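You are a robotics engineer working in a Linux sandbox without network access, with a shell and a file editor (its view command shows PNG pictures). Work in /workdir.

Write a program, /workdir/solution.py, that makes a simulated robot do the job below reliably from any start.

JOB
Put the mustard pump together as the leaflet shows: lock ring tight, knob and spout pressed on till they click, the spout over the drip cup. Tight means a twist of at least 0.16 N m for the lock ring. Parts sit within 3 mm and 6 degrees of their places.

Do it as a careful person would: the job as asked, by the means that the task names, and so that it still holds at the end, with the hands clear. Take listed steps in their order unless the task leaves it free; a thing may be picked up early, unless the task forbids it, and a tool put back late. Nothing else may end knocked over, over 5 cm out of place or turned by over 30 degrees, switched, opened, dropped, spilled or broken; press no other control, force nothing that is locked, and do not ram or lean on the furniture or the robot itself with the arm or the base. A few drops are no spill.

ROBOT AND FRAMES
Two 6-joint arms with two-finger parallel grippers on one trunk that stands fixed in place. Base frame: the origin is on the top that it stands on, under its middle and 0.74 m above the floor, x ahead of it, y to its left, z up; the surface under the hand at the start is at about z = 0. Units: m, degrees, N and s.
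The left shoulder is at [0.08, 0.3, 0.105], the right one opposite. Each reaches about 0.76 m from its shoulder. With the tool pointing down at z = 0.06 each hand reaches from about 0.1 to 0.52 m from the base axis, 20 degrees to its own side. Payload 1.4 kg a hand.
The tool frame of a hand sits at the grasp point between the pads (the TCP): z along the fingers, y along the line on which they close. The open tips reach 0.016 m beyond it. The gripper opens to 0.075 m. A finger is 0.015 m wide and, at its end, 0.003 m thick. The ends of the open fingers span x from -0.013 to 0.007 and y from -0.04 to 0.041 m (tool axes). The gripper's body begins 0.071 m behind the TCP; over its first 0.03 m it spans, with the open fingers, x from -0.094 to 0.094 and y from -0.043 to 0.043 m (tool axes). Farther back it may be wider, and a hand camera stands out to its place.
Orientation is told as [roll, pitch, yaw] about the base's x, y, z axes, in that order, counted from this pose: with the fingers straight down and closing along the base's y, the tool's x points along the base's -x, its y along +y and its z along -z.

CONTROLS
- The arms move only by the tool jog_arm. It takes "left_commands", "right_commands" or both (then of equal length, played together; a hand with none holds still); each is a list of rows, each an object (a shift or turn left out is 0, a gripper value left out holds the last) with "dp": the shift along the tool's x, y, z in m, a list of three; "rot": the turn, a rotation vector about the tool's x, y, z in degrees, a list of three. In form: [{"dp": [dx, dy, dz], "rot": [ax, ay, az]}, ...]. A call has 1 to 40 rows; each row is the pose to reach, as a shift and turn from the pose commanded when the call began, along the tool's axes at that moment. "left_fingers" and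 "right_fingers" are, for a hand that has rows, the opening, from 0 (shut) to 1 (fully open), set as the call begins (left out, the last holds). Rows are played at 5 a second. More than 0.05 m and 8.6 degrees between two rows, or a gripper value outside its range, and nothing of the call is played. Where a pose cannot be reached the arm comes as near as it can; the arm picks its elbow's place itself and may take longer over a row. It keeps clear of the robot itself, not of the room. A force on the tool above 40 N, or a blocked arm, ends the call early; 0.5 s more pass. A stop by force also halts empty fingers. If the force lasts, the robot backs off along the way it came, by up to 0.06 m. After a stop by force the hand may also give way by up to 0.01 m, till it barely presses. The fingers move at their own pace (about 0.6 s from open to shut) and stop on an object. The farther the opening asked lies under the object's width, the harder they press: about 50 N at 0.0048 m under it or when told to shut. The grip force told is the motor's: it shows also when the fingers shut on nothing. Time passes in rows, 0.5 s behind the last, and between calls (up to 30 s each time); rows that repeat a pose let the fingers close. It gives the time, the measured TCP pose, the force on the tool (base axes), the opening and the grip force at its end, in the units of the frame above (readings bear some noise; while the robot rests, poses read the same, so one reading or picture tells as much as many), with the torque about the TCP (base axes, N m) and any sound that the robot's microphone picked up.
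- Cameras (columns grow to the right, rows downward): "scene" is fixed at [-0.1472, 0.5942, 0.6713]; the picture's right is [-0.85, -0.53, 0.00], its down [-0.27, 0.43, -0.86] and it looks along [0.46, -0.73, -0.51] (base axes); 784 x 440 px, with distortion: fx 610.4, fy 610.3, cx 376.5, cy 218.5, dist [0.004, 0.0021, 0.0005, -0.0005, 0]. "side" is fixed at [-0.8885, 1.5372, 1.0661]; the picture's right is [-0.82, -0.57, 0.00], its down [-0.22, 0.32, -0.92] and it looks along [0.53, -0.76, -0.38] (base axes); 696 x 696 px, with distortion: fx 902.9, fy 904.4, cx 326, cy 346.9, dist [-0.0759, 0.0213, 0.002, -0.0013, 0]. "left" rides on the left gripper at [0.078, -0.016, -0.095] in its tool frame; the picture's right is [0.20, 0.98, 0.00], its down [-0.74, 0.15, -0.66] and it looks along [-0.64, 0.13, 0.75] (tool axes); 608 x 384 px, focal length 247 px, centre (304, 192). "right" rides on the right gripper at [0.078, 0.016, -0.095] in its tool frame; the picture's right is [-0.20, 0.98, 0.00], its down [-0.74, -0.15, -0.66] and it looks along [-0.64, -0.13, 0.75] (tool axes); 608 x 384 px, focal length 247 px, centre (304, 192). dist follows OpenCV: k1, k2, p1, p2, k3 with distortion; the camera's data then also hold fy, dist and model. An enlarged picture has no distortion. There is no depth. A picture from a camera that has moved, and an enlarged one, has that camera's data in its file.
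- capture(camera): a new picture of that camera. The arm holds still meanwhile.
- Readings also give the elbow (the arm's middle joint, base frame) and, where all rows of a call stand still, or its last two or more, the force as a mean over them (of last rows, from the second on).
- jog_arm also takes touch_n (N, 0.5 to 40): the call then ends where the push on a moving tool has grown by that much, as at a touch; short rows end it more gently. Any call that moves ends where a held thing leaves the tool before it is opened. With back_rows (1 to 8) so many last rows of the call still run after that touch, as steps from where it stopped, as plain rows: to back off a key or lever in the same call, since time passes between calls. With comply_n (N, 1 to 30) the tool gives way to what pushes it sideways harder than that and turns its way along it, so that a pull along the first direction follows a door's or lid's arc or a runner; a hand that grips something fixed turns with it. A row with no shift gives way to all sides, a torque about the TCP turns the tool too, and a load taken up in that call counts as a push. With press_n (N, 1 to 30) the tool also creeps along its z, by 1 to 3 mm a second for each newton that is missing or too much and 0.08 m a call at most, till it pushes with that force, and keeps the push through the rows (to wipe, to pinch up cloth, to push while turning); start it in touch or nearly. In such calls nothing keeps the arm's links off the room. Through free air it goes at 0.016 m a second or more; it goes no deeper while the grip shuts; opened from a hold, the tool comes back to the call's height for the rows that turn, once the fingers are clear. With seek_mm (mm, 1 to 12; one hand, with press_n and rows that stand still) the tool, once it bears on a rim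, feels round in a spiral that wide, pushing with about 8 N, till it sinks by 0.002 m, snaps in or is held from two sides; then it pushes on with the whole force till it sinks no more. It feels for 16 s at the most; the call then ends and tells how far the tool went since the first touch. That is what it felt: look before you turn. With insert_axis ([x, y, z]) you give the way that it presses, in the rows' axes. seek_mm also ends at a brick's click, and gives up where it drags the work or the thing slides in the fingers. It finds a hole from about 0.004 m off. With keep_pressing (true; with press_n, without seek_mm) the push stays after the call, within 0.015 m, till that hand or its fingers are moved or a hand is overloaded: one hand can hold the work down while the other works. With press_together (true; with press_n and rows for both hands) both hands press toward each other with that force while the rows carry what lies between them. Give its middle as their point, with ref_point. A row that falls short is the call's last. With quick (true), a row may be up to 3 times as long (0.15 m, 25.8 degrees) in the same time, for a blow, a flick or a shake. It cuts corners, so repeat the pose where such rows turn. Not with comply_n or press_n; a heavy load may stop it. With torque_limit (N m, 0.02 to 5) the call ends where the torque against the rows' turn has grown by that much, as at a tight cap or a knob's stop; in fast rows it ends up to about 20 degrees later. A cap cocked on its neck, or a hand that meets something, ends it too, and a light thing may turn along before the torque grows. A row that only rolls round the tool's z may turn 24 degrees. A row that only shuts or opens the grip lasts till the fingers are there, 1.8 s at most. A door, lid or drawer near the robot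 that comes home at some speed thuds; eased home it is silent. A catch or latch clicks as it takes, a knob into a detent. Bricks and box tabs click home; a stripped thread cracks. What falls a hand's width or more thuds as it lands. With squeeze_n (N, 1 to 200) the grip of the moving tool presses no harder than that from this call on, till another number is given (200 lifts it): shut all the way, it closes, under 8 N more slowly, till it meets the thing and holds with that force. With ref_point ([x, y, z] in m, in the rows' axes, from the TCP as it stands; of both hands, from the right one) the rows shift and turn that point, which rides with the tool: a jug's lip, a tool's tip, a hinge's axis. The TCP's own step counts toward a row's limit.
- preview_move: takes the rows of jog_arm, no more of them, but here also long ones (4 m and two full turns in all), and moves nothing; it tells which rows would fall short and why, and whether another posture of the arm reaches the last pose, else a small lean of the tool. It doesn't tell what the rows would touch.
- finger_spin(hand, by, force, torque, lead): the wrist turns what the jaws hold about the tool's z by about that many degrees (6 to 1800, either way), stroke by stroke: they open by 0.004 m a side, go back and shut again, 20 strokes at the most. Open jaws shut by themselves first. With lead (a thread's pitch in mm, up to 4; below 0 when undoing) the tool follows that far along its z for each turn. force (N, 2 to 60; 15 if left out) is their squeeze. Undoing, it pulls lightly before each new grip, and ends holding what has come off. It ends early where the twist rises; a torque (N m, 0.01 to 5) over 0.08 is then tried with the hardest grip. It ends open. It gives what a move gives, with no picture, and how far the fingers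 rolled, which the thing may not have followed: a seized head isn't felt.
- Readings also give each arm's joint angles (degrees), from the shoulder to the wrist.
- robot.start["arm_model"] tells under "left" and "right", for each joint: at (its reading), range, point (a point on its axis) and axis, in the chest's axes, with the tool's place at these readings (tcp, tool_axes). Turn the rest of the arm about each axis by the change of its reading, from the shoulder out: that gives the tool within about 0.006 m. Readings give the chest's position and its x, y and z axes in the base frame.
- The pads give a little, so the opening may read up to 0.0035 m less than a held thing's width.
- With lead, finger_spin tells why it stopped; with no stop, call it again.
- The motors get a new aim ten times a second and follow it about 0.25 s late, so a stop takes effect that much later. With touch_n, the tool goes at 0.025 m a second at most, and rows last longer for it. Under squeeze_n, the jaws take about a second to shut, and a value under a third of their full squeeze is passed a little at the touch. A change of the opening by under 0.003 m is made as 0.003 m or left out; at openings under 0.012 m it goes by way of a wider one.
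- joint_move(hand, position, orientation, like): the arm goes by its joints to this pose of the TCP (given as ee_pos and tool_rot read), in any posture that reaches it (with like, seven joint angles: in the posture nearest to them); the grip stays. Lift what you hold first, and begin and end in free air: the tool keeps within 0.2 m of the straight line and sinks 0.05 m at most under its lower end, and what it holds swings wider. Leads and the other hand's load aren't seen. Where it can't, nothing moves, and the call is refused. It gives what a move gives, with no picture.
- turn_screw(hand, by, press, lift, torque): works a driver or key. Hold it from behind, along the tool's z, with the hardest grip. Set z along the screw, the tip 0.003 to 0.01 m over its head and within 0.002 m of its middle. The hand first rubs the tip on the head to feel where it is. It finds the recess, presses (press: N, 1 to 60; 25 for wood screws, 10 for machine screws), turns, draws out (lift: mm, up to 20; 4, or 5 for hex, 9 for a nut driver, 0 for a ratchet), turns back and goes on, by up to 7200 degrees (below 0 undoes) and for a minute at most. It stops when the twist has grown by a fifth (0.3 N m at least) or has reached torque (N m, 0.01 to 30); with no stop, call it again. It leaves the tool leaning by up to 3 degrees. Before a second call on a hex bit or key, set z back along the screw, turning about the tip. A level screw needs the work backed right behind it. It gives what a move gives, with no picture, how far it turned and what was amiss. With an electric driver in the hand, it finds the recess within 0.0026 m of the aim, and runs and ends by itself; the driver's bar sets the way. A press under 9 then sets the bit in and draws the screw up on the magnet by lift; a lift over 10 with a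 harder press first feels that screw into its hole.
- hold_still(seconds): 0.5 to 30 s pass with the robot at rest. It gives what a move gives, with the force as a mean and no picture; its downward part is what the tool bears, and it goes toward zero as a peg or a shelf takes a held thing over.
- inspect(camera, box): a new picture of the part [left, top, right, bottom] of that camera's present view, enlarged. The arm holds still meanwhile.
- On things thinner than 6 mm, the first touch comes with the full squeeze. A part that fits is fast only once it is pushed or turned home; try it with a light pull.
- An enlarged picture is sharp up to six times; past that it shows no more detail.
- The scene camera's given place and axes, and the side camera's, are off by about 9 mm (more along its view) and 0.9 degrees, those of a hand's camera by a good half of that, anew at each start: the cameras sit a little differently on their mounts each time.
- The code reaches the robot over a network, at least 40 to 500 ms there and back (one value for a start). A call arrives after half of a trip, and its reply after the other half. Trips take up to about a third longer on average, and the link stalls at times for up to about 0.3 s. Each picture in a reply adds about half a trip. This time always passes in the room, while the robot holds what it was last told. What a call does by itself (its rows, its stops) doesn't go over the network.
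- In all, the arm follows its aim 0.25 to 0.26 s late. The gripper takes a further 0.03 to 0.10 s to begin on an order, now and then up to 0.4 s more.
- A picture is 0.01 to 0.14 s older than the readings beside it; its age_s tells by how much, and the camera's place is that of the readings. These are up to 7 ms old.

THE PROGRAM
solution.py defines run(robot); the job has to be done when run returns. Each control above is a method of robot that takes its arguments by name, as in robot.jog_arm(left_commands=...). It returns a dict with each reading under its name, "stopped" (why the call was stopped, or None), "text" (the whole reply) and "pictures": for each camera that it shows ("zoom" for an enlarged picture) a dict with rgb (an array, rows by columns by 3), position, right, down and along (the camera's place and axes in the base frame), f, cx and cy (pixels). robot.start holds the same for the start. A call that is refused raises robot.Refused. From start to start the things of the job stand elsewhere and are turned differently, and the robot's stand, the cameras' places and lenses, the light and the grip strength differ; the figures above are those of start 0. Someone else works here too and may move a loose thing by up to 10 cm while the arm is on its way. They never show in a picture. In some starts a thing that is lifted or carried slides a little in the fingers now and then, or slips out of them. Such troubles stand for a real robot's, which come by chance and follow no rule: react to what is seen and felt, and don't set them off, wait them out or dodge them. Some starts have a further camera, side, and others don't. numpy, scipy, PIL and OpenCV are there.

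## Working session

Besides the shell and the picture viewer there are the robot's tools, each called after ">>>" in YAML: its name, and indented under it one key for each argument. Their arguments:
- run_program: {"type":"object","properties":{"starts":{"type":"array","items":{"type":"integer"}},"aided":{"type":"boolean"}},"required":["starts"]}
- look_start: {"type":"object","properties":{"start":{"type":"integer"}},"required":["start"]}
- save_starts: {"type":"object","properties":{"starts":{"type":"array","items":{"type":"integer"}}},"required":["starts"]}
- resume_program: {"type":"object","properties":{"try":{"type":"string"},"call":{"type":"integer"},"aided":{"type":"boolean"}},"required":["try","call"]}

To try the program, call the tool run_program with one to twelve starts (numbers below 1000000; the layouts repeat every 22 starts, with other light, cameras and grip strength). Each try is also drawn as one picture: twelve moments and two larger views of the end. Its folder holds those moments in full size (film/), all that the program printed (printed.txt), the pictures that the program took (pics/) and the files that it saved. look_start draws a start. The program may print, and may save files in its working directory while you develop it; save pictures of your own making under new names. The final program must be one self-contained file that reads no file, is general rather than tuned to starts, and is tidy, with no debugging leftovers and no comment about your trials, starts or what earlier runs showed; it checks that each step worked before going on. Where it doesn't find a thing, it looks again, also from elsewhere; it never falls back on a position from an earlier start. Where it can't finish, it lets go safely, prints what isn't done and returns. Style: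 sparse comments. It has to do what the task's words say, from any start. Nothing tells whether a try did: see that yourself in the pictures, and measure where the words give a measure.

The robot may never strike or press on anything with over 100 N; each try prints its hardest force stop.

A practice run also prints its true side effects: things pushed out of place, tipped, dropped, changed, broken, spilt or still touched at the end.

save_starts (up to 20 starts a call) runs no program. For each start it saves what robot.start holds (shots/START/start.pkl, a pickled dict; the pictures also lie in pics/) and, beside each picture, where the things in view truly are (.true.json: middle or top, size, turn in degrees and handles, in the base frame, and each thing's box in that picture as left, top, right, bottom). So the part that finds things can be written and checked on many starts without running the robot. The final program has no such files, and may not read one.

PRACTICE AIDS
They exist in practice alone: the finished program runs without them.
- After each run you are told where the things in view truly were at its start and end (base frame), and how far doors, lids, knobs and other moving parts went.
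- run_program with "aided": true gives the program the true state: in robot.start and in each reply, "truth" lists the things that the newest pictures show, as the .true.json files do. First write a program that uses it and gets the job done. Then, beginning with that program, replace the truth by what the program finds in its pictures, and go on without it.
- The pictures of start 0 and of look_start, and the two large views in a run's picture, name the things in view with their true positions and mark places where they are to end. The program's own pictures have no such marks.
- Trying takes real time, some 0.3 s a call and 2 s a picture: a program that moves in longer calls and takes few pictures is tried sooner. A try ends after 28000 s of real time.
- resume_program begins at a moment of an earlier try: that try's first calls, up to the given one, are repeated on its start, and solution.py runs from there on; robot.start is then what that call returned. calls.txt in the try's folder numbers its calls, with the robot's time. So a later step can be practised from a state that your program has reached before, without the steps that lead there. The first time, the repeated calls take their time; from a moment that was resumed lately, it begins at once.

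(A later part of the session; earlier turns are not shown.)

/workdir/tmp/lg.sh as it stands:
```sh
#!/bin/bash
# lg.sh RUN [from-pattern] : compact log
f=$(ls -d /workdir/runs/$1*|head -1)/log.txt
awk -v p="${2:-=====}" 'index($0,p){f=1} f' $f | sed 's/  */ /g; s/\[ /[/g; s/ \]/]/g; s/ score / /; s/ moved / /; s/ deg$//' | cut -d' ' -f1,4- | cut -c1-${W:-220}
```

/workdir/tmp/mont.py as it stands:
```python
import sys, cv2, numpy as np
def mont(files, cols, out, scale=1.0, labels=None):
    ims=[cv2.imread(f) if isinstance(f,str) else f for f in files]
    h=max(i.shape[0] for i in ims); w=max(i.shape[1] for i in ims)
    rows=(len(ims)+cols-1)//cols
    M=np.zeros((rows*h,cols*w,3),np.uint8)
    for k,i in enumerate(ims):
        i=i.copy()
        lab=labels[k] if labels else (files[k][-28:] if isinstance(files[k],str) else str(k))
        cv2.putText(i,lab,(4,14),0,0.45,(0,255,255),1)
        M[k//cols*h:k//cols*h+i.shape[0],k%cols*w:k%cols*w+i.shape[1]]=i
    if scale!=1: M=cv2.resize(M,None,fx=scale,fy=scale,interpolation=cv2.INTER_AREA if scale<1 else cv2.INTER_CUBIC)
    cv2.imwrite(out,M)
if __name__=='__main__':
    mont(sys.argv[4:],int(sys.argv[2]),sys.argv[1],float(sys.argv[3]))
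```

View /workdir/tmp/m.jpg

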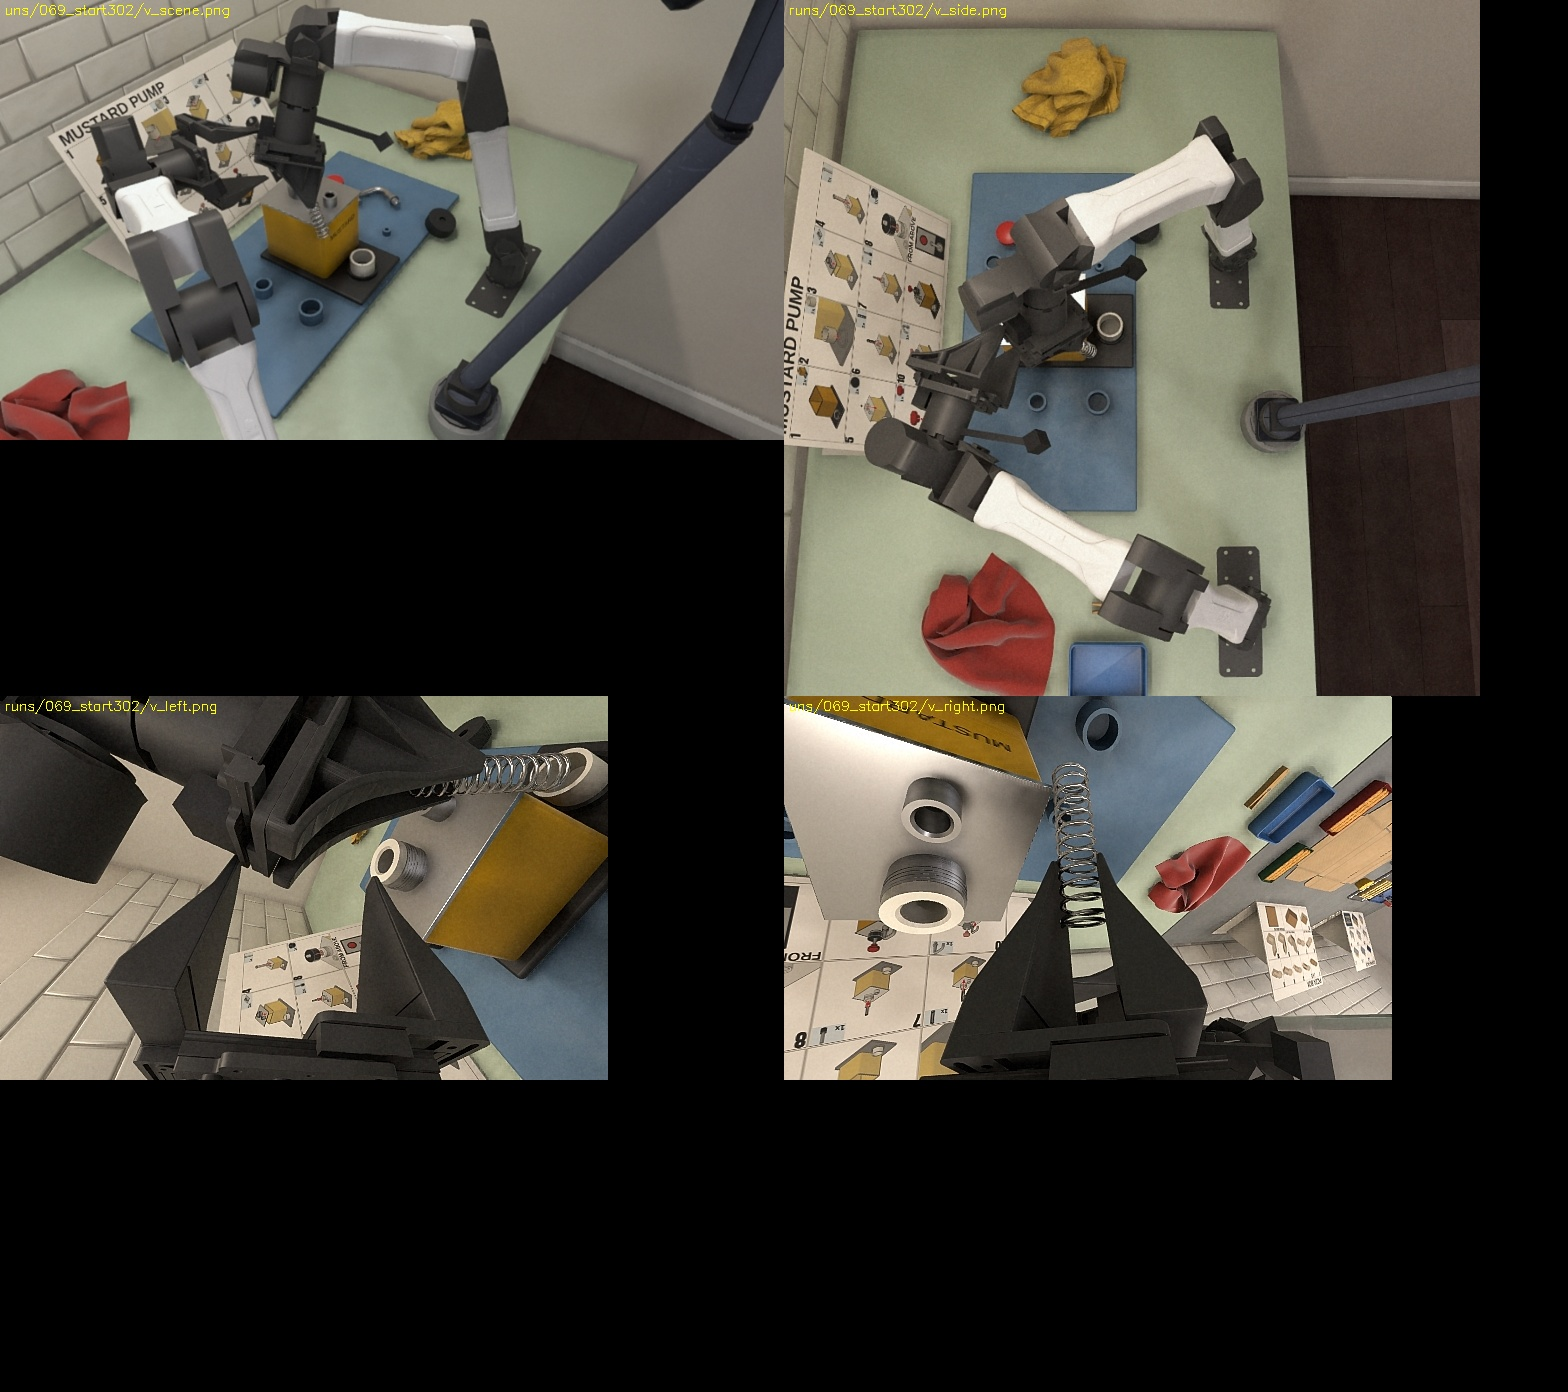

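```bash
cd /workdir; cat src/c_arm.py src/g_motion.py
```

```text
# ---------------------------------------------------------------- the arms

SIDE = {"left": 1, "right": -1}
DOWN = pose(np.diag([-1.0, 1, -1]))
UPPER_ARM, FOREARM, ELBOW_KINK = 0.264, np.hypot(0.245, 0.06), np.arctan2(0.06, 0.245)
WRIST = np.array([-0.044, 0, -0.1662])
LIMITS = np.array([[-148, -88, 2, -88, 2, -118], [173, 118, 175, 88, 178, 118]]) * DEG


def links(hand, q):
    """The frames at the shoulder, the elbow, the two wrist joints and the tool."""
    s, q = SIDE[hand], np.moveaxis(q, -1, 0)
    shoulder = shift([0.06, 0.3 * s, 0.105]) @ turn(EZ, -s * q[0]) @ shift([0.02, 0, 0]) @ turn(EY, q[1])
    elbow = shoulder @ shift([0, 0, UPPER_ARM]) @ turn(EY, q[2] - np.pi / 2)
    pitch = elbow @ shift([0.245, 0, 0.06]) @ turn(EY, q[3] - np.pi / 2)
    yaw = pitch @ shift([0, 0, -0.074]) @ turn(EX, s * (q[4] - np.pi / 2))
    return shoulder, elbow, pitch, yaw, yaw @ turn(EZ, s * q[5]) @ DOWN @ shift(-WRIST)


def forward(hand, q):
    return links(hand, q)[-1]


def inverse(hand, T):
    """Joint angles for tool poses, and how much reach is left."""
    s = SIDE[hand]
    x, y, z = (T[..., :3, k] for k in range(3))
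    W = T[..., :3, :3] @ WRIST + T[..., :3, 3] - [0.06, 0.3 * s, 0.105]
    az = np.arctan2(W[..., 1], W[..., 0])
    c, n = np.cos(az), np.sin(az)
    tilt = np.arctan2(z[..., 0] * c + z[..., 1] * n, -z[..., 2])
    axis = np.stack([c * np.cos(tilt), n * np.cos(tilt), np.sin(tilt)], -1)
    r = np.hypot(W[..., 0], W[..., 1]) - 0.02 - 0.074 * np.sin(tilt)
    h = W[..., 2] + 0.074 * np.cos(tilt)
    d = np.hypot(r, h)
    q1 = np.arctan2(r, h) - np.arccos(np.clip((UPPER_ARM ** 2 + d * d - FOREARM ** 2) / (2 * UPPER_ARM * d), -1, 1))
    q2 = np.arccos(np.clip((d * d - UPPER_ARM ** 2 - FOREARM ** 2) / (2 * UPPER_ARM * FOREARM), -1, 1)) + ELBOW_KINK
    q4 = np.pi / 2 + s * np.arcsin(np.clip(z[..., 1] * c - z[..., 0] * n, -1, 1))
    q5 = s * np.arctan2(-(y * axis).sum(-1), -(x * axis).sum(-1))
    return np.stack([-s * az, q1, q2, np.pi - tilt - q1 - q2, q4, q5], -1), UPPER_ARM + FOREARM - d


def jacobian(hand, q, point=np.zeros(3)):
    """How a point of the tool and the tool's axes move with each joint, in base axes."""
    T = forward(hand, q + np.vstack([np.zeros(6), np.eye(6) * 1e-5]))
    X = T[:, :3, :3] @ point + T[:, :3, 3]
    w = Rotation.from_matrix(T[1:, :3, :3] @ T[0, :3, :3].T).as_rotvec()
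    return np.hstack([X[1:] - X[0], w]).T / 1e-5


# ---------------------------------------------------------------- moving

STIFFNESS = np.array([80, 80, 80, 10, 10, 10])
FRICTION = np.array([0.25, 0.65, 0.85, 0.95, 0.5, 0.55]) * DEG
JOINT_WEIGHTS = np.array([1, 1, 1, 0.7, 0.5, 0.4])
OPENING, APPROACH = 0.075, 0.05
RAISED, REST = np.array([[0, -25, 85, 60, 90, 0], [-40, 15, 65, 60, 90, 0]]) * DEG


def read_tool(reply, hand):
    R = Rotation.from_euler("xyz", reply[hand + "_tool_rot"], degrees=True).as_matrix()
    return pose(R, np.array(reply[hand + "_ee_pos"])) @ DOWN


def softness(hand, q):
    """How far the tool yields to each newton from below."""
    X = forward(hand, q[..., None, :] + np.eye(7, 6, -1) * 1e-5)[..., :3, 3]
    J = (X[..., 1:, :] - X[..., :1, :]) / 1e-5
    return length((J * J[..., 2:] / STIFFNESS[:, None]).sum(-2))


class Arm:
    def __init__(self, room, hand):
        self.room, self.hand, self.camera = room, hand, hand + " camera"
        self.aim, self.adrift, self.held, self.hold, self.gap = self.q, True, None, None, OPENING
        self.bend, self.offset, self.lead, self.friction = np.zeros(6), np.zeros(6), np.zeros(6), FRICTION

    @property
    def q(self):
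        return self.room.belief.q[self.hand]

    @property
    def other(self):
        return next(arm for arm in self.room.arms if arm is not self)

    def tool(self, q=None):
        return forward(self.hand, (self.q if q is None else q) + self.room.belief.joint_error(self.hand))

    def carried(self, name):
        """The pose in the tool's frame of something that rides on it."""
        return inv(self.tool()) @ self.room.belief.pose(name)

    def solve(self, T):
        """Joint angles for tool poses, and how far they keep from the arm's limits."""
        q, left = inverse(self.hand, T)
        q = q - self.room.belief.joint_error(self.hand)
        return q, np.minimum(np.minimum(q - LIMITS[0], LIMITS[1] - q).min(-1), (left - 0.004) * 8)

    def load(self):
        return np.zeros((0, 4)) if self.held is None else moved(self.carried(self.held), self.held.balls)

    def cloud(self, q=None, gap=None):
        q = self.q if q is None else q
        hand = moved(self.tool(q), hand_balls(self.hand, gap or self.gap, False))
        return Cloud(np.vstack([hand, arm_balls(self.hand, q)])), np.eye(4)

    def solids(self, T=None, gap=None):
        """The hand's exact shape at a tool pose; where none is given, as it is now and with the arm."""
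        arm = [] if T is not None else [(Cloud(arm_balls(self.hand, self.q)), np.eye(4))]
        T, gap = self.tool() if T is None else T, self.gap if gap is None else gap
        body = Cloud(hand_balls(self.hand, gap)[-len(BODY_BALLS):])
        return [(FINGERS[side], T @ shift([0, side * gap / 2, 0])) for side in (1, -1)] + [(body, T)] + arm

    def room_left(self, qs, things, gap=None, fine=False, load=np.zeros((0, 4))):
        """The least gap between the arm and the things, or the arm itself, at each set of joint angles."""
        gap, T = self.gap if gap is None else gap, self.tool(qs)
        arm = arm_balls(self.hand, qs + self.room.belief.joint_error(self.hand))
        rough = moved(T, np.vstack([hand_balls(self.hand, gap, False), load]))
        own = (length(rough[:, ::2, None, :3] - arm[:, None, :6, :3]) - rough[:, ::2, None, 3]).min((1, 2))
        own = 2 * (own - 0.035) if fine else np.where(own > 0.033, np.inf, own - 0.033)
        hand = moved(T, np.vstack([hand_balls(self.hand, gap), load])) if fine else rough
        return np.min([clearance(things, hand, hollow=not fine), clearance(things, arm), clearance(GUARDS, rough), own], axis=0)

    def give(self, q, push):
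        """How far the soft joints yield to the load's weight and to a push down through it."""
        if self.held is None:
            return np.zeros(6)
        point = apply(self.carried(self.held), self.held.shape.centre[None] * [[1, 1, 1], [0, 0, 1]])
        forces = self.held.weight, -push
        return sum(jacobian(self.hand, q, p)[2] * f for p, f in zip(point, forces)) / STIFFNESS

    def anchor(self):
        """Commands the pose that the arm is in, so that the pose from which rows count is known."""
        robot, last = self.room.robot, self.room.last
        self.aim, self.bend = inverse(self.hand, read_tool(last, self.hand))[0] - self.offset, np.zeros(6)
        with suppress(robot.Refused):
            self.room.read(robot.joint_move(hand=self.hand, position=last[self.hand + "_ee_pos"],
                                            orientation=last[self.hand + "_tool_rot"], like=last[self.hand + "_joint angles"]))
            self.adrift = False

    def play(self, aims, push=0, **options):
        """Plays rows of joint angles, ending with a push in N. Gives the last reply."""
        if self.adrift:
            self.anchor()
        if "fingers" in options:
            options[self.hand + "_fingers"] = float(np.clip(options.pop("fingers") / OPENING, 0, 1))
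        bend, at = self.give(aims[-1], push), self.aim + self.offset + self.bend
        share = ramp(np.arange(1, len(aims) + 1), 0, max(len(aims) - 3, 1))[:, None]
        way = np.vstack([at, aims + self.offset + self.bend + share * (bend - self.bend)])
        pieces = (self.strides(way) * 0.8).astype(int) + 1
        rows = np.vstack([np.linspace(a, b, n + 1)[1:] for a, b, n in zip(way, way[1:], pieces)])
        for chunk in np.array_split(rows, (len(rows) + 39) // 40):
            steps, at = untwist(inv(forward(self.hand, at)) @ forward(self.hand, chunk)), chunk[-1]
            options[self.hand + "_commands"] = [{"dp": s[:3].tolist(), "rot": (s[3:] / DEG).tolist()} for s in steps]
            reply = self.room.read(self.room.robot.jog_arm(**options))
            if reply["stopped"] or "out of reach" in reply["text"]:
                self.aim, self.adrift = self.q, True
                raise Stopped("the %s arm was stopped: %s" % (self.hand, reply["stopped"] or "out of reach"))
        self.aim, self.bend = aims[-1], bend
        return reply

    def follow(self, qs, dwell=2, **options):
        """Plays a way with each joint led by its friction, and comes to rest at its end."""
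        qs, at, self.lead, leads = np.vstack([qs, [qs[-1]] * dwell]), self.q, np.zeros(6), []
        for q in np.vstack([qs[1:], qs[-1]]):
            moving = np.abs(q - at) > 0.1 * DEG
            self.lead, at = np.where(moving, np.sign(q - at), self.lead), np.where(moving, q, at)
            leads.append(self.lead * self.friction)
        return self.play(np.vstack([qs + leads, qs[-1]]), **options)

    def strides(self, qs):
        """The steps between joint angles, in rows at full pace."""
        T = forward(self.hand, qs)
        step = untwist(inv(T[:-1]) @ T[1:])
        return np.max([length(step[:, :3]) / 0.035, length(step[:, 3:]) / (6 * DEG),
                       np.abs(np.diff(qs, axis=0)).max(1) / (8 * DEG)], axis=0)

    def rows(self, corners, pace=1.0, things=()):
        """Rows through the corners that start and end gently and go slowly close to the things."""
        way = [self.aim] + list(corners)
        fine = np.vstack([way[0]] + [np.linspace(a, b, 41)[1:] for a, b in zip(way, way[1:])])
        care = np.interp(self.room_left(fine[1:], things, load=self.load()), [0.005, 0.03], [3.5, 1])
        s = np.r_[0, np.cumsum(self.strides(fine) * care + 1e-9)] / pace
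        n = int(s[-1]) + 3
        speed = np.minimum(np.minimum(np.arange(1, n + 1), np.arange(n, 0, -1)), 2.5)
        at = np.cumsum(speed) / speed.sum() * s[-1]
        return np.stack([np.interp(at, s, joint) for joint in fine.T], -1)

    def waypoints(self, ends, count):
        """Random postures: some between the ends and lifted, some with the tool drawn away from an end."""
        rng = self.room.rng
        lifted = ends[0] + rng.choice([0, 0, 0.3, 0.5, 0.7, 1, 1], (count, 1)) * (ends[1] - ends[0])
        lifted[:, 1:4] += rng.uniform(0, 1, (count, 1)) * (RAISED - lifted)[:, 1:4]
        lifted += rng.normal(size=lifted.shape) * rng.uniform(0, 25 * DEG, (count, 1))
        up, back, aside = rng.uniform(0, 0.16, (3, count)) * (rng.random((3, count)) < 0.7)
        T = shift(0.3 * aside[:, None] * rng.normal(size=(count, 3))) @ raised(drawn_back(self.tool(ends[0]), back), up)
        return np.vstack([lifted, self.solve(T)[0]]).clip(LIMITS[0] + 3 * DEG, LIMITS[1] - 3 * DEG)

    def route(self, goal, things, gap):
        """Corners of a free way through the joints' space, from two trees that grow towards each other."""
        load, ends, wanted = self.load(), np.array([self.q, goal]), 0.025
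        tight = self.room_left(ends, things, gap, load=load) - 0.002
        steps = lambda a, b, size: np.linspace(a, b, int(np.abs(a - b).max() / (size * DEG)) + 3)

        def free(qs):
            away = length(self.tool(qs)[:, None, :3, 3] - self.tool(ends)[:, :3, 3])
            need = (tight + 0.2 * (away - 0.04).clip(0) * (away / 0.15).clip(0, 1)).min(1).clip(None, wanted)
            return self.room_left(qs, things, gap, load=load) >= need

        def shortened(way):
            way = np.vstack([steps(a, b, 20)[1:] for a, b in zip(way, way[1:])])
            corners, at = [self.q], -1
            while at < len(way) - 1:
                at = next((k for k in range(len(way) - 1, at + 1, -1) if free(steps(corners[-1], way[k], 2)).all()), at + 1)
                corners.append(way[at])
            return corners[1:]

        if tight[1] < -0.015:
            return None
        if free(steps(*ends, 2)).all():
            return [goal]
        trees = [[self.q]], [[goal]]
        for k, wanted in enumerate(np.interp(np.arange(60), [20, 60], [0.025, 0.012])):
            mine, others = trees[k % 2], trees[1 - k % 2]
            tips, far = (np.array([way[-1] for way in tree]) for tree in (mine, others))
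            apart = cdist(tips * JOINT_WEIGHTS, far * JOINT_WEIGHTS) * self.room.rng.uniform(1, 2, (len(tips), len(far)))
            near, meet = np.unravel_index(np.argsort(apart, axis=None)[:8], apart.shape)
            aims = np.vstack([far[meet], self.waypoints(ends[::1 - k % 2 * 2], 12)])
            near = np.r_[near, cdist(aims[len(near):] * JOINT_WEIGHTS, tips * JOINT_WEIGHTS).argmin(1)]
            lines = [steps(tips[n], aim, 2.5) for n, aim in zip(near, aims)]
            oks = np.split(free(np.vstack(lines)), np.cumsum([len(line) for line in lines])[:-1])
            for i, (n, line, ok) in enumerate(zip(near, lines, oks)):
                if ok.all() and i < len(meet):
                    return shortened((mine[n] + others[meet[i]][::-1])[::1 - k % 2 * 2])
                reach = len(ok) - 1 if ok.all() else int(0.8 * ok.argmin())
                if reach > 1:
                    mine.append(mine[n] + [line[reach]])
        return None

    def travel(self, goal, fingers=None):
        """Goes to joint angles round whatever is in the way. An empty hand may open or close meanwhile."""
        gap = self.gap if fingers is None else max(self.gap, fingers)
        if np.abs(goal - self.q).max() < 0.5 * DEG and abs(self.gap - (fingers or self.gap)) < 3 * MM:
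            return
        things = lambda: self.room.things(self.held) + [self.other.cloud()]
        shared, alone = (self.room_left(goal[None], some, gap, load=self.load())[0] for some in ([self.other.cloud()], []))
        corners = self.route(goal, things(), gap) if shared >= min(alone, 0.015) else None
        if corners is None and self.other.held is None and not self.other.parked():
            self.other.park()
            corners = self.route(goal, things(), gap)
        if corners is None:
            raise NoWay("no free way for the %s arm" % self.hand)
        options = {} if fingers is None else {"fingers": fingers}
        self.follow(self.rows(corners, 0.8 if self.held else 1.0, things()), 4, **options)
        if length((self.tool() - self.tool(goal))[:3, 3]) > 0.03:
            raise Failed("the %s arm fell short" % self.hand)
        self.learn(0.6)

    def learn(self, share):
        """Puts the last move's miss down partly to a lasting offset and partly to friction."""
        miss = self.q - self.aim
        if np.abs(miss).max() > 5 * DEG:
            return
        offset = np.clip(self.offset - share * miss, -2.5 * DEG, 2.5 * DEG)
        self.aim, self.offset = self.aim + self.offset - offset, offset
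        self.friction = np.clip(0.95 * self.friction + 0.05 * FRICTION - 0.3 * self.lead * miss.clip(-FRICTION, FRICTION),
                                0.7 * FRICTION, 1.7 * FRICTION)

    def relax(self):
        """Stops pressing on anything, and forgets the offsets that a blocked move may have taught."""
        self.aim, self.offset, self.friction = self.aim + self.offset, np.zeros(6), FRICTION
        self.play([self.q] * 2)

    def parked(self):
        return np.abs(self.q - REST).max() < 6 * DEG

    def park(self):
        if not self.parked():
            self.travel(REST)

    def line(self, T, step=0.01):
        """Joint angles along a straight way of the tool from its aim to T."""
        start = self.tool(self.aim)
        d = untwist(inv(start) @ T)
        n = int(max(length(d[:3]), length(d[3:]) * 0.15) / step) + 1
        return self.solve(start @ twist(np.linspace(0, 1, n + 1)[1:, None] * d))[0].clip(*LIMITS)

    def glide(self, T, step=0.01, **options):
        return self.follow(self.line(T, step), **options)

    def settle(self, T, within=1.0 * MM, tries=3, step=0.008, point=np.zeros(3)):
        """Brings the tool to rest at T. Gives how far a point of it is off."""
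        for _ in range(tries):
            self.glide(T, step)
            self.learn(0.4)
            off = length((self.tool() - T)[:3] @ np.r_[point, 1])
            if off < within:
                break
        return off

    def grip(self, gap, squeeze=200):
        self.play([self.aim] * 5, fingers=gap, squeeze_n=squeeze)

    def let_go(self):
        """Eases off, opens and draws back."""
        self.play([self.q])
        self.grip(min(max(self.hold.loose, self.gap + 0.008 * (self.gap < self.hold.open - 3 * MM)), OPENING))
        self.held = None
        self.glide(drawn_back(self.tool(), APPROACH), 0.007)
```

```bash
cd /workdir; cat dev/lib.py | head -40; W=170 tmp/lg.sh 068_start302 | sed -n 1,200p | grep -n -i -B12 -A8 "stopped" | head -80; sed -n 205,220p runs/068_start302/calls.txt
```

```text
import os; os.environ.setdefault("OPENBLAS_NUM_THREADS","1")
import glob,sys,pickle,json,os,time
sys.path.insert(0,'/workdir/tmp')
from mont import mont
for _f in sorted(glob.glob('/workdir/src/*.py')): exec(compile(open(_f).read(),_f,'exec'))
np.set_printoptions(precision=2,suppress=True,linewidth=170)
def draw(pic,items,things=(),gamma=.8,scale=1,crop=None,pad=25):
    im=(255*(pic.levels[0][...,::-1]/255)**gamma).astype(np.uint8).copy()
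    o=np.zeros(2); us=[outline_in(pic,s,T,things,700) for s,T in items]
    if crop:
        U=np.vstack([u[0] for u in us])
        if len(U)<3: return np.zeros((crop,crop,3),np.uint8)
        c=(U.min(0)+U.max(0))/2; h=(U.max(0)-U.min(0)).max()/2+pad; scale=crop/2/h; o=c-h
    size=(crop,crop) if crop else tuple((pic.size*scale).astype(int))
    im=cv2.warpAffine(im,np.array([[scale,0,-o[0]*scale],[0,scale,-o[1]*scale]]),size,flags=cv2.INTER_CUBIC)
    for u,n,st,J in us:
        for p,s in zip((u-o)*scale,st): cv2.circle(im,(int(round(p[0])),int(round(p[1]))),1 if scale>1.5 else 0,(0,255,0) if s>=0 else (255,0,255),-1)
    return im
def fmt(T): 
    return '[%6.1f %6.1f %6.1f] yaw %6.1f lean %4.1f'%(*(T[:3,3]*1e3),heading(T)/DEG,lean(T)/DEG)
TN={'drip cup':'drip cup','lid':'pump lid','barrel':'pump barrel','ball':'valve ball','plunger':'pump plunger','lock ring':'lock ring','knob':'pump knob','spout':'pump spout','spring':'pump spring'}
class Tap:
    """dev wrapper of the robot: logs calls, keeps the newest truth"""
    def __init__(s,robot):
        s.robot=robot; s.start=robot.start; s.truth={t['name']:t for t in robot.start.get('truth',[])}; s.n=0; s.clock=0; s.last=robot.start
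        s.obs=[]; s.Refused=robot.Refused; s.f=open('log.txt','w'); s.t0=time.process_time()
    def log(s,*a):
        if s.obs: o=s.obs; s.obs=[]; s.log(' obs',' | '.join(o))
        print('#%d t%.0f c%.0f'%(s.n,s.clock,time.process_time()-s.t0),*a,file=s.f,flush=True)
    def __getattr__(s,k):
        def call(**kw):
            try: r=getattr(s.robot,k)(**kw); s.n+=1
            except s.Refused as e: s.log('REFUSED',k,e); raise
            for t in r.get('truth') or []: s.truth[t['name']]=t
            if 'clock' in r: s.clock=r['clock']; s.last=r
            if r.get('stopped'): s.log('STOPPED',r['stopped'][:90])
            for l in r.get('text','').split('\n'):
                if 'out of reach' in l: s.log('REACH',l[50:200])
            for key in r:
                if 'sound' in key or 'hear' in key: s.log('SOUND',key,r[key])
152-#203 settle r [0.69 -4.09 2.75] off [0.1 0.2 -0.1 -0.5 -0.1 0.1] dq [-0.1 -0.3 -0. 0.3 0.5 -0.1] q [47. 10. 106. 27. 113. 27.] [0.6, 0.8, 2.1]
153-#206 obs r:pring 0.76/387 0.9
154-#206 settle r [0.79 -1.61 0.5] off [0.2 0.3 -0.1 -0.6 -0.8 0.2]
155-#209 obs r:pring 0.76/383 2.1
156-#209 settle r [1.24 -2.56 0.45] off [0.2 0.4 -0.1 -0.6 -1.5 0.1]
157-#211 obs r:pring 0.65/387 0.5
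158-#211 grip r 21.1 17.4
159-#212 glide r z 128.2 [-11.37 -5.67 -19.87] F [-0.4, -1.9, -4.9] T [0.18, -0.03, -0.06]
160-#213 SLIP [10.29 1.29 1.17] 0.60/417 0.87/404 ev 847
161-#213 obs r:pring 0.73/404 0.1
162-#213 SAVED s_held213
163-#213 ONWARD place 2.6
164:#214 STOPPED stopped in row 26 (right hand): the force on the tool passed its limit at 40 N (the readin
165:#214 TROUBLE Stopped the right arm was stopped: stopped in row 26 (right hand): the force on the tool passed its limit at 40 N (the readings are from after the stop) (han
166-#215 REACH rm can: row 2 (row 2: the arm would meet the other arm; short by 0.011 m and 1.0 degrees)
167:#215 TROUBLE Stopped the left arm was stopped: out of reach None
168-#220 glide r z 221.7 [-3.13 -1.49 -2.54] F [-2.1, -0.6, -3.7] T [-0.02, 0.04, 0.03]
169-#220 ONWARD place 4.1
170-#221 travel l [-40 15 65 60 90 0] [2.15 0.18 -4.16]
171-#222 travel r [25 6 64 75 89 -7] [1.49 1.85 -1.18]
172-#223 travel l [52 -1 92 33 89 36] [-3.22 -0.23 0.63]
173-#229 obs r:lid 0.74/88 2.7 | r:arrel 0.70/135 0.2 | l:well 0.65/23 3.3 | l:lid 0.72/199 3.5 | l:arrel 0.81/99 0.1 | s:well 0.87!/9 0.5 | s:lid 0.71/45 0.9 | r:pring 0.75/
174-#229 settle r [-0.26 0.11 -0.4] off [-0. -0.4 0.2 -0.2 0.3 0.2]
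175-#234 obs r:lid 0.81/118 0.4 | r:arrel 0.75/133 0.2 | l:well 0.76/22 0.3 | l:lid 0.70/210 0.2 | l:arrel 0.81/99 0.1 | r:pring 0.77/404 0.1 | l:pring 0.72/310 0.1
205 416.1 s jog_arm
206 417.5 s jog_arm
207 417.7 s inspect
208 419.4 s jog_arm
209 421.0 s jog_arm
210 421.2 s inspect
211 423.8 s jog_arm
212 427.5 s jog_arm
213 427.7 s inspect
214 434.2 s jog_arm
215 435.3 s jog_arm
216 436.3 s joint_move
217 437.4 s jog_arm
218 438.3 s joint_move
219 439.4 s jog_arm
220 441.3 s jog_arm
```

```bash
cd /workdir; cat src/k_job.py
```

```text
# ---------------------------------------------------------------- the job

class Job:
    def __init__(self, robot):
        self.room = Room(robot)
        self.plan, self.finder = Planner(self.room), Finder(self.room)
        self.seated, self.snapped = [], []

    def holder(self, part):
        return next((arm for arm in self.room.arms if arm.held is part), None)

    def bases(self):
        return ["well"] + [base for base in (LID, BARREL, PLUNGER) if base in self.seated]

    def site(self, part, top):
        """The corners of a box round where a part goes in."""
        goal = self.plan.goal(part)
        below = goal[:3, 3] + grid((-0.04, 0.04), (-0.04, 0.04), part.entry - 0.035)
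        return np.vstack([self.room.around(part, raised(goal, top)), self.room.around("well") if part is LID else below])

    def height(self, part):
        return ((self.room.pose(part) - self.plan.goal(part)) @ np.r_[part.shape.centre, 1])[2]

    def aside(self, part):
        return apart(part, self.room.pose(part), raised(self.plan.goal(part), self.height(part)))

    def over_pump(self, part):
        return part in self.room.belief and self.aside(part) < 0.03 and self.height(part) < part.entry + 0.06

    # ------------------------------------------------------------ measuring

    def check_well(self, pics, least=0.42):
        fits = [self.room.observe(pic, name) for pic in pics for name in self.bases()]
        if sum(fit.count for fit in fits) > 100 and not any(fit.score > least and fit.count > 20 for fit in fits):
            raise Shifted("the well is not where it was")

    def look_about(self, arm):
        """Sets a hand right by the board before it goes down, and makes sure that the well has stayed."""
        self.room.register(self.room.picture(arm.camera))
        self.check_well([self.room.picture("scene", self.room.around("well"))], 0.3)

    def gauge(self, cameras, part, points=None):
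        """Measures a part with each camera and, where points give the view, the pump too. Gives in how many it was seen."""
        room, arm = self.room, self.holder(part)
        pics = [room.picture(camera, room.around(part) if points is None else points) for camera in cameras]
        if points is not None:
            self.check_well(pics)
        if arm and arm.camera in cameras:
            self.catch_slip(arm, [pic for pic in pics if pic.camera == arm.camera or part is SPRING])
        return sum(room.observe(pic, part).good for pic in pics)

    def catch_slip(self, arm, pics):
        """Looks whether the held part has slid or turned between the pads."""
        room, part = self.room, arm.held
        for pic in pics:
            pic.T = room.pose(pic.camera)
        T, screens = room.pose(part), room.screens(part)
        fit = lambda T, mm, deg: fit_pose(part.shape, T, pics, doubt_of(
            part, T, (mm, 0.7, mm), (0.7, deg, 0.7), arm.tool(), arm.hold.frame[:3, 3]), screens, slack=0.7 * MM)
        down = -T[:3, 2] if part is SPRING else -EZ
        same = fit(T, 1, 1)
        slid = max((fit(shift(k * PITCH * down) @ T, 3, 5) for k in range(-1, 4)), key=Fit.merit)
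        move, rise = untwist(inv(T) @ slid.T), (slid.T - T)[2] @ arm.hold.frame[:, 3]
        better = slid.merit() - same.merit() > 0.04 + 0.12 * ramp(rise, 3 * MM, 7 * MM)
        if better and slid.score > 0.45 and move @ slid.info @ move > 40:
            room.hang(part, arm.hand, slid.T, (2, 0.5, 2), (0.7, 2, 0.7), arm.tool())
        else:
            room.loosen(part, (0.4, 0.1, 0.4), (0.1, 0.5, 0.1), arm.tool())

    def recheck(self, part, cameras, doubt):
        """Measures a part on the pump anew. Gives in how many pictures it was seen."""
        self.room.loosen_well(doubt, doubt)
        self.room.loosen(part, (0.5 * doubt, 0.5 * doubt, 2 * doubt), doubt)
        return self.gauge(cameras, part, self.site(part, 0.01))

    def peer_in(self, arm, part):
        """Looks down the barrel for a part. Tells whether it is there."""
        room, seat, outer = self.room, self.plan.goal(BALL), ("board", "well", LID) + HIDDEN
        mouth = room.pose(BARREL)[:3, 3] + grid((-0.02, 0.02), (-0.02, 0.02), 0.128)
        room.post(arm, apply(seat, BALL.balls[::4, :3]), without=outer, height=(89, 90), distance=(0.22, 0.32))
        room.hang(part, "well", self.plan.goal(part), (2, 2, 1), 1)
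        pic = room.picture(arm.camera, mouth)
        for name in (LID, BARREL):
            room.observe(pic, name)
        return room.observe(pic, part, without=outer).good

    # ------------------------------------------------------------ taking and leaving

    def grasp(self, arm, part, hold, G):
        room, giver = self.room, self.holder(part)
        at = lambda back: drawn_back(room.pose(part) @ G, back)
        upright = not giver and np.sin(lean(room.pose(part))) < 0.05

        def look(*cameras):
            if not any(self.gauge([camera], part) for camera in cameras):
                raise Failed("the %s is not where it was" % part.name)

        arm.travel(arm.solve(at(APPROACH))[0], hold.open)
        arm.hold = hold
        if not giver:
            self.look_about(arm)
        room.loosen(part, (2, 2, 0.3 if upright else 1), (0.5, 0.5, 2) if upright else 2)
        look(arm.camera)
        self.gauge(["scene"], part)
        if not giver and np.isinf(self.plan.picking(arm, part, hold, at(0)[None], 2 * MM)[0]):
            raise Failed("the %s lies otherwise than it seemed" % part.name)
        arm.settle(at(0.025), tries=1)
        look(arm.camera, "scene")
        for _ in range(3):
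            arm.settle(at(0), step=0.005, tries=2)
            self.gauge([arm.camera], part)
            miss = length((arm.tool() - at(0))[:3, 3])
            if miss < (1.3 if part is BALL else 2) * MM:
                break
        if miss > 6 * MM:
            raise Failed("the hand does not get to the " + part.name)
        if hold.width < 0.013 and not (upright or giver):
            arm.glide(raised(arm.tool(), -3 * MM))
        arm.grip(0, part.squeeze)
        for _ in range(2):
            if part is BALL and arm.gap > hold.width + 0.7 * MM:  # the tips have caught its stand
                arm.grip(hold.loose)
                arm.settle(raised(arm.tool(), 2.5 * MM), tries=2)
                arm.grip(0, part.squeeze)
        if not -4 * MM < arm.gap - hold.width < 1.5 * MM:
            raise Failed("the grip missed the " + part.name)
        H = arm.carried(part)
        centre, axis = (H @ hold.frame)[:3, 3], (H @ hold.frame)[:3, 2]
        H = shift(-centre[1] * EY) @ about(centre, swing(axis, unit(axis * [1, 0, 1]))) @ H
        room.hang(part, arm.hand, arm.tool() @ H, (1.5, 0.5, 1.5), (1, 2, 1), arm.tool())
        arm.held, self.plan.failures = part, Counter()

    def pick(self, part):
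        for self.plan.leeway in (0, 2 * MM, 4 * MM):
            cost, *grip = self.plan.first_grip(part)
            if np.isfinite(cost):
                break
        else:
            raise Failed("no grip for the " + part.name)
        arm, hold, G = grip
        self.plan.tried.append(self.room.pose(part) @ G)
        self.grasp(arm, part, hold, G)
        self.lift(arm, 0.045)
        self.gauge([arm.camera], part)

    def lift(self, arm, least):
        """Lifts the held part straight up, and out of the pump if it is in it."""
        part = arm.held
        out = part.entry + 0.012 - self.height(part) if self.over_pump(part) else 0
        arm.glide(raised(arm.tool(), max(out, least)), 0.004)

    def hand_over(self, arm, part, T, hold, G):
        arm.travel(arm.solve(T @ inv(arm.carried(part)))[0])
        self.gauge([arm.camera, "scene"], part)
        taking = moved(self.room.pose(part) @ G, hand_balls(arm.other.hand, hold.open))
        if clearance(arm.solids(), taking[None])[0] > 4 * MM:
            self.grasp(arm.other, part, hold, G)
            arm.let_go()
            self.gauge([arm.other.camera], part)

    def put_down(self, arm, part, T):
        room, place = self.room, inv(self.room.pose("board")) @ T
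        tool = lambda height: raised(room.pose("board") @ place, height) @ inv(arm.carried(part))
        arm.travel(arm.solve(tool(0.035))[0])
        self.look_about(arm)
        self.gauge([arm.camera, "scene"], part)
        arm.settle(tool(0.008), tries=2)
        arm.glide(tool(-0.003), 0.002)
        room.hang(part, "board", room.pose("board") @ place, (3, 3, 0.5), (0.5, 0.5, 3))
        arm.let_go()

    # ------------------------------------------------------------ fitting

    def place(self, arm, part, spin, drop):
        room, watcher = self.room, arm.other
        hover = max(part.entry, drop) + 0.006
        tool = lambda height: raised(self.plan.goal(part), height) @ spin @ inv(arm.carried(part))
        arm.travel(arm.solve(tool(hover + 0.02))[0])
        sweep = [arm.cloud(arm.solve(T)[0]) for T in (tool(drop), drawn_back(tool(drop), APPROACH))]
        cameras = [arm.camera, watcher.camera, "scene"]
        eyes = [room.pose(camera)[:3, 3] for camera in cameras[:2 if self.plan.failures["place"] else 1]]
        room.post(watcher, self.site(part, hover), sweep, eyes, self.seated + [part])
        room.loosen_well(1, 1)
        seen = self.gauge(cameras, part, self.site(part, hover + 0.02))
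        for _ in range(4 if seen else 0):
            arm.settle(tool(hover), 0.7 * MM, point=arm.carried(part)[:3, 3])
            seen = self.gauge(cameras[:2], part, self.site(part, hover))
            if seen and self.aside(part) < 1.2 * MM:
                break
        if not seen:
            raise Failed("the %s is not seen in the hand" % part.name)
        cost, drops = self.plan.placing(arm, part, arm.hold, spin[None] @ inv(arm.carried(part)), 3 * MM)
        if np.isinf(cost[0]) or self.aside(part) > 5 * MM:
            raise Failed("the %s can't be set in as it is held" % part.name)
        room.heard = ""
        if not self.lower(arm, part, tool, max(drop, drops[0])):
            raise Failed("the %s does not go in" % part.name)
        if part in SNAPS:
            self.press(arm, part)
        fallen = raised(self.plan.goal(part), part.drops[0] * (part is RING))
        room.hang(part, "well", fallen if part.drops[0] else raised(room.pose(part), -self.height(part)), 1, 1)
        arm.let_go()
        seen = self.peer_in(arm, part) if part in HIDDEN else self.recheck(part, cameras, 1.5)
        if not (seen and self.sits(part)):
            raise Failed("the %s is not seen in its place" % part.name)

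    def lower(self, arm, part, tool, end):
        """Lowers a part in stages, feeling round where it catches. Tells whether it got down to end."""
        bottom, enough = (end, end + 0.006) if end else (-0.004, part.entry / 2)
        a = np.linspace(0, 5 * np.pi, 30)
        r = np.interp(a, [0, 4 * np.pi, 5 * np.pi], [0.001, 0.0045, 0])
        spiral, level = shift(np.c_[r * np.cos(a), r * np.sin(a), 0 * a]), max(part.entry - 0.007, bottom)
        soft, shove = softness(arm.hand, arm.q), 0
        while True:
            before = self.height(part)
            arm.glide(tool(level), 0.002)
            if self.height(part) > max(level + 0.004, enough):
                lag = np.clip(4 * soft, 0.004, 0.008)
                arm.follow(arm.solve(spiral @ tool(max(self.height(part) - lag, bottom) - shove))[0])
            if level <= bottom and self.height(part) <= enough:
                return True
            if self.height(part) > max(before - 0.002, enough):
                if shove:
                    return False
                shove = 2 * soft
            level = max(self.height(part) - 0.016, bottom) - shove

    def press(self, arm, part):
        """Presses the held part harder and harder, and then rocks it, till it clicks."""
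        room, start = self.room, arm.tool()
        level = lambda: raised(start, (arm.tool() - start)[2, 3])
        a = np.linspace(0, 4 * np.pi, 17)
        rock = about(room.pose(part)[:3, 3], turn(EX, DEG * np.sin(a)) @ turn(EY, DEG * np.sin(a / 2)))
        for push, way in [(push, rock[:1]) for push in range(5, 27, 3)] + [(20, rock)]:
            if not room.clicked():
                with suppress(Stopped):
                    arm.follow(arm.solve(way @ level())[0], push=push)
        arm.glide(level())
        if room.clicked():
            self.snapped.append(part)

    def screw(self, part):
        """Turns a part down stroke by stroke till it bears the twist."""
        room, hold = self.room, part.holds[0]
        arm, G, angle = self.plan.stroke(part)
        upright = lambda: raised(self.plan.goal(part), self.height(part))
        arc = lambda a, b, step: np.linspace(a, b, int(abs(b - a) / (step * DEG)) + 2)[1:]
        sweep = lambda a, b: arm.follow(arm.solve(upright() @ turn(EZ, arc(a, b, 6)) @ G)[0])
        at, tight = -angle / 2, False
        arm.other.park()
        arm.travel(arm.solve(drawn_back(upright() @ turn(EZ, at) @ G, APPROACH))[0], hold.loose)
        arm.hold = hold
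        self.recheck(part, [arm.camera, "scene"], 1.5)
        arm.glide(upright() @ turn(EZ, at) @ G, 0.005)
        for _ in range(int(5 * 2 * np.pi / angle)):
            sweep(at, 0)
            self.recheck(part, [arm.camera], 0.5)
            arm.settle(upright() @ G, 1.5 * MM, tries=2)
            arm.grip(0, 18)
            start, axis, angles = arm.tool(), upright()[:3, 3], arc(0, -angle, 4)
            way = raised(about(axis, turn(EZ, angles)) @ start, angles / (2 * np.pi) * THREAD - 1 * MM)
            try:
                arm.follow(arm.solve(way)[0], torque_limit=0.22)
            except Stopped:
                tight = self.bears_twist(arm, axis)
            at = wrap(heading(arm.tool() @ inv(start)) + angle / 2) - angle / 2
            arm.play([arm.q])
            arm.grip(hold.loose)
            room.hang(part, "well", raised(upright(), max(at / (2 * np.pi) * THREAD, -self.height(part))), 0.5, 0.3)
            if tight:
                break
        sweep(at, -angle / 2)
        arm.glide(drawn_back(arm.tool(), APPROACH), 0.007)
        if not (tight and self.recheck(part, [arm.camera, "scene"], 1.5) and self.height(part) < 3 * MM):
            self.plan.failures["screw"] += 1
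            raise Failed("the %s is not down and tight" % part.name)

    def bears_twist(self, arm, axis):
        """Whether the part stands the twist that is asked and, on top of it, the joints' friction."""
        arm.grip(0, 30 + 10 * self.plan.failures["screw"])
        start = arm.tool()
        return any(arm.glide(about(axis, turn(EZ, -angle * DEG)) @ start)[arm.hand + "_torque"][2] > 0.4
                   for angle in range(2, 13))

    def sits(self, part):
        """Whether a part that no hand holds is in its place, or ready to be screwed down."""
        if part in SNAPS:
            return part in self.snapped and self.aside(part) < 6 * MM
        return self.aside(part) < part.slack[0] and self.height(part) < part.slack[1]

    def step(self, part):
        arm = self.holder(part)
        if arm:
            G = inv(arm.carried(part))
            cost, name, *how = self.plan.onward(arm, part, arm.hold, G, 1.5 * MM)
            if np.isinf(cost) or self.plan.failures[name] > 2:
                return self.lay_aside(arm)
            try:
                getattr(self, name)(arm, part, *how)
            except Failed:
                self.plan.failures[name] += 1
                raise
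        elif part not in self.room.belief:
            self.finder.search([part])
        elif self.sits(part):
            if part is RING:
                self.screw(part)
            self.seated.append(part)
        else:
            self.pick(part)

    def lay_aside(self, arm):
        """Puts the held part down in a pose in which it rests, or else as it hangs from the fingers."""
        part, G = arm.held, inv(arm.carried(arm.held))
        cost, *place = self.plan.putting_down(arm, part, arm.hold, G, 12)
        if np.isinf(cost):
            T = DOWN @ inv(G)
            T = self.plan.free_places(part, raised(T, max(-moved(T, part.balls)[:, 2].min(), 0.02)))
            cost, *place = cheapest(zip(self.plan.picking(arm, part, arm.hold, T @ G), T))
        if np.isinf(cost):
            raise Failed("no place to put the %s down" % part.name)
        self.put_down(arm, part, *place)

    # ------------------------------------------------------------ troubles

    def free_hands(self):
        """Takes the hands out of whatever they are close to."""
        for arm in self.room.arms:
            arm.relax()
            if arm.held and arm.gap < arm.hold.width - 5 * MM:
                self.room.hang(arm.held, "well", self.room.pose(arm.held), 3, 3)
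                arm.held = None
            if arm.held:
                self.lift(arm, 0.01)
            elif arm.hold and arm.room_left(arm.q[None], self.room.things() + [arm.other.cloud()])[0] < 0.01:
                arm.let_go()

    def find_again(self, part):
        """Looks for a part on the pump, if it was last there, and else round about."""
        room, near = self.room, self.over_pump(part)
        arm = room.arms[1]
        if near and part not in HIDDEN:
            for height in (part.drops[0], part.entry):
                room.hang(part, "well", raised(self.plan.goal(part), height), 3, 3)
                room.post(arm, self.site(part, height), beside=[room.pose("scene")[:3, 3]], without=self.seated + [part])
                arm.other.park()
                if self.recheck(part, [arm.camera, "scene"], 2):
                    return
        elif near and self.peer_in(arm, part):
            return
        elif not near and part in room.belief:
            room.loosen(part, (3, 3, 0.5), (0.5, 0.5, 3))
            arm = min(room.arms, key=lambda arm: length((arm.tool() - room.pose(part))[:3, 3]))
            if room.observe(room.picture(arm.camera, room.around(part)), part, least=0.7, searches=2).good:
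                return
        self.finder.search([part])

    def recover(self, part, trouble):
        print("Trying the %s again: %s" % (part.name, trouble))
        self.free_hands()
        if isinstance(trouble, Shifted):
            self.finder.find_well()
        if not self.holder(part):
            self.find_again(part)

    def fit(self, part):
        self.plan.tried, trouble = [], None
        for _ in range(24):
            try:
                if trouble:
                    self.recover(part, trouble)
                trouble = None
                self.step(part)
            except Lost:
                raise
            except (Failed, self.room.robot.Refused) as error:
                trouble = error
            if part in self.seated:
                return
        raise trouble or Failed("the %s does not stay in its place" % part.name)

    def withdraw(self):
        """Puts down what is held and takes the arms away."""
        for arm in self.room.arms:
            with suppress(Failed, self.room.robot.Refused):
                self.free_hands()
                if arm.held:
                    self.lay_aside(arm)
            with suppress(Failed, self.room.robot.Refused):
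                arm.park()

    def take_stock(self):
        """Finds the parts. One that doesn't show yet is sought again when its turn comes."""
        for _ in range(3):
            with suppress(Failed, self.room.robot.Refused):
                self.finder.search(PARTS, self.room.calibrate())
            if not self.room.wary:
                return
        raise Failed("the arms can't look round")

    def assemble(self):
        self.take_stock()
        for part in PARTS:
            self.fit(part)


def run(robot):
    job = Job(robot)
    try:
        job.assemble()
    except (Failed, robot.Refused) as error:
        print("Gave up:", error)
    job.withdraw()
    left = [part.name for part in PARTS if part not in job.seated]
    print("Not fitted: " + ", ".join(left) if left else "The pump is put together.")
```

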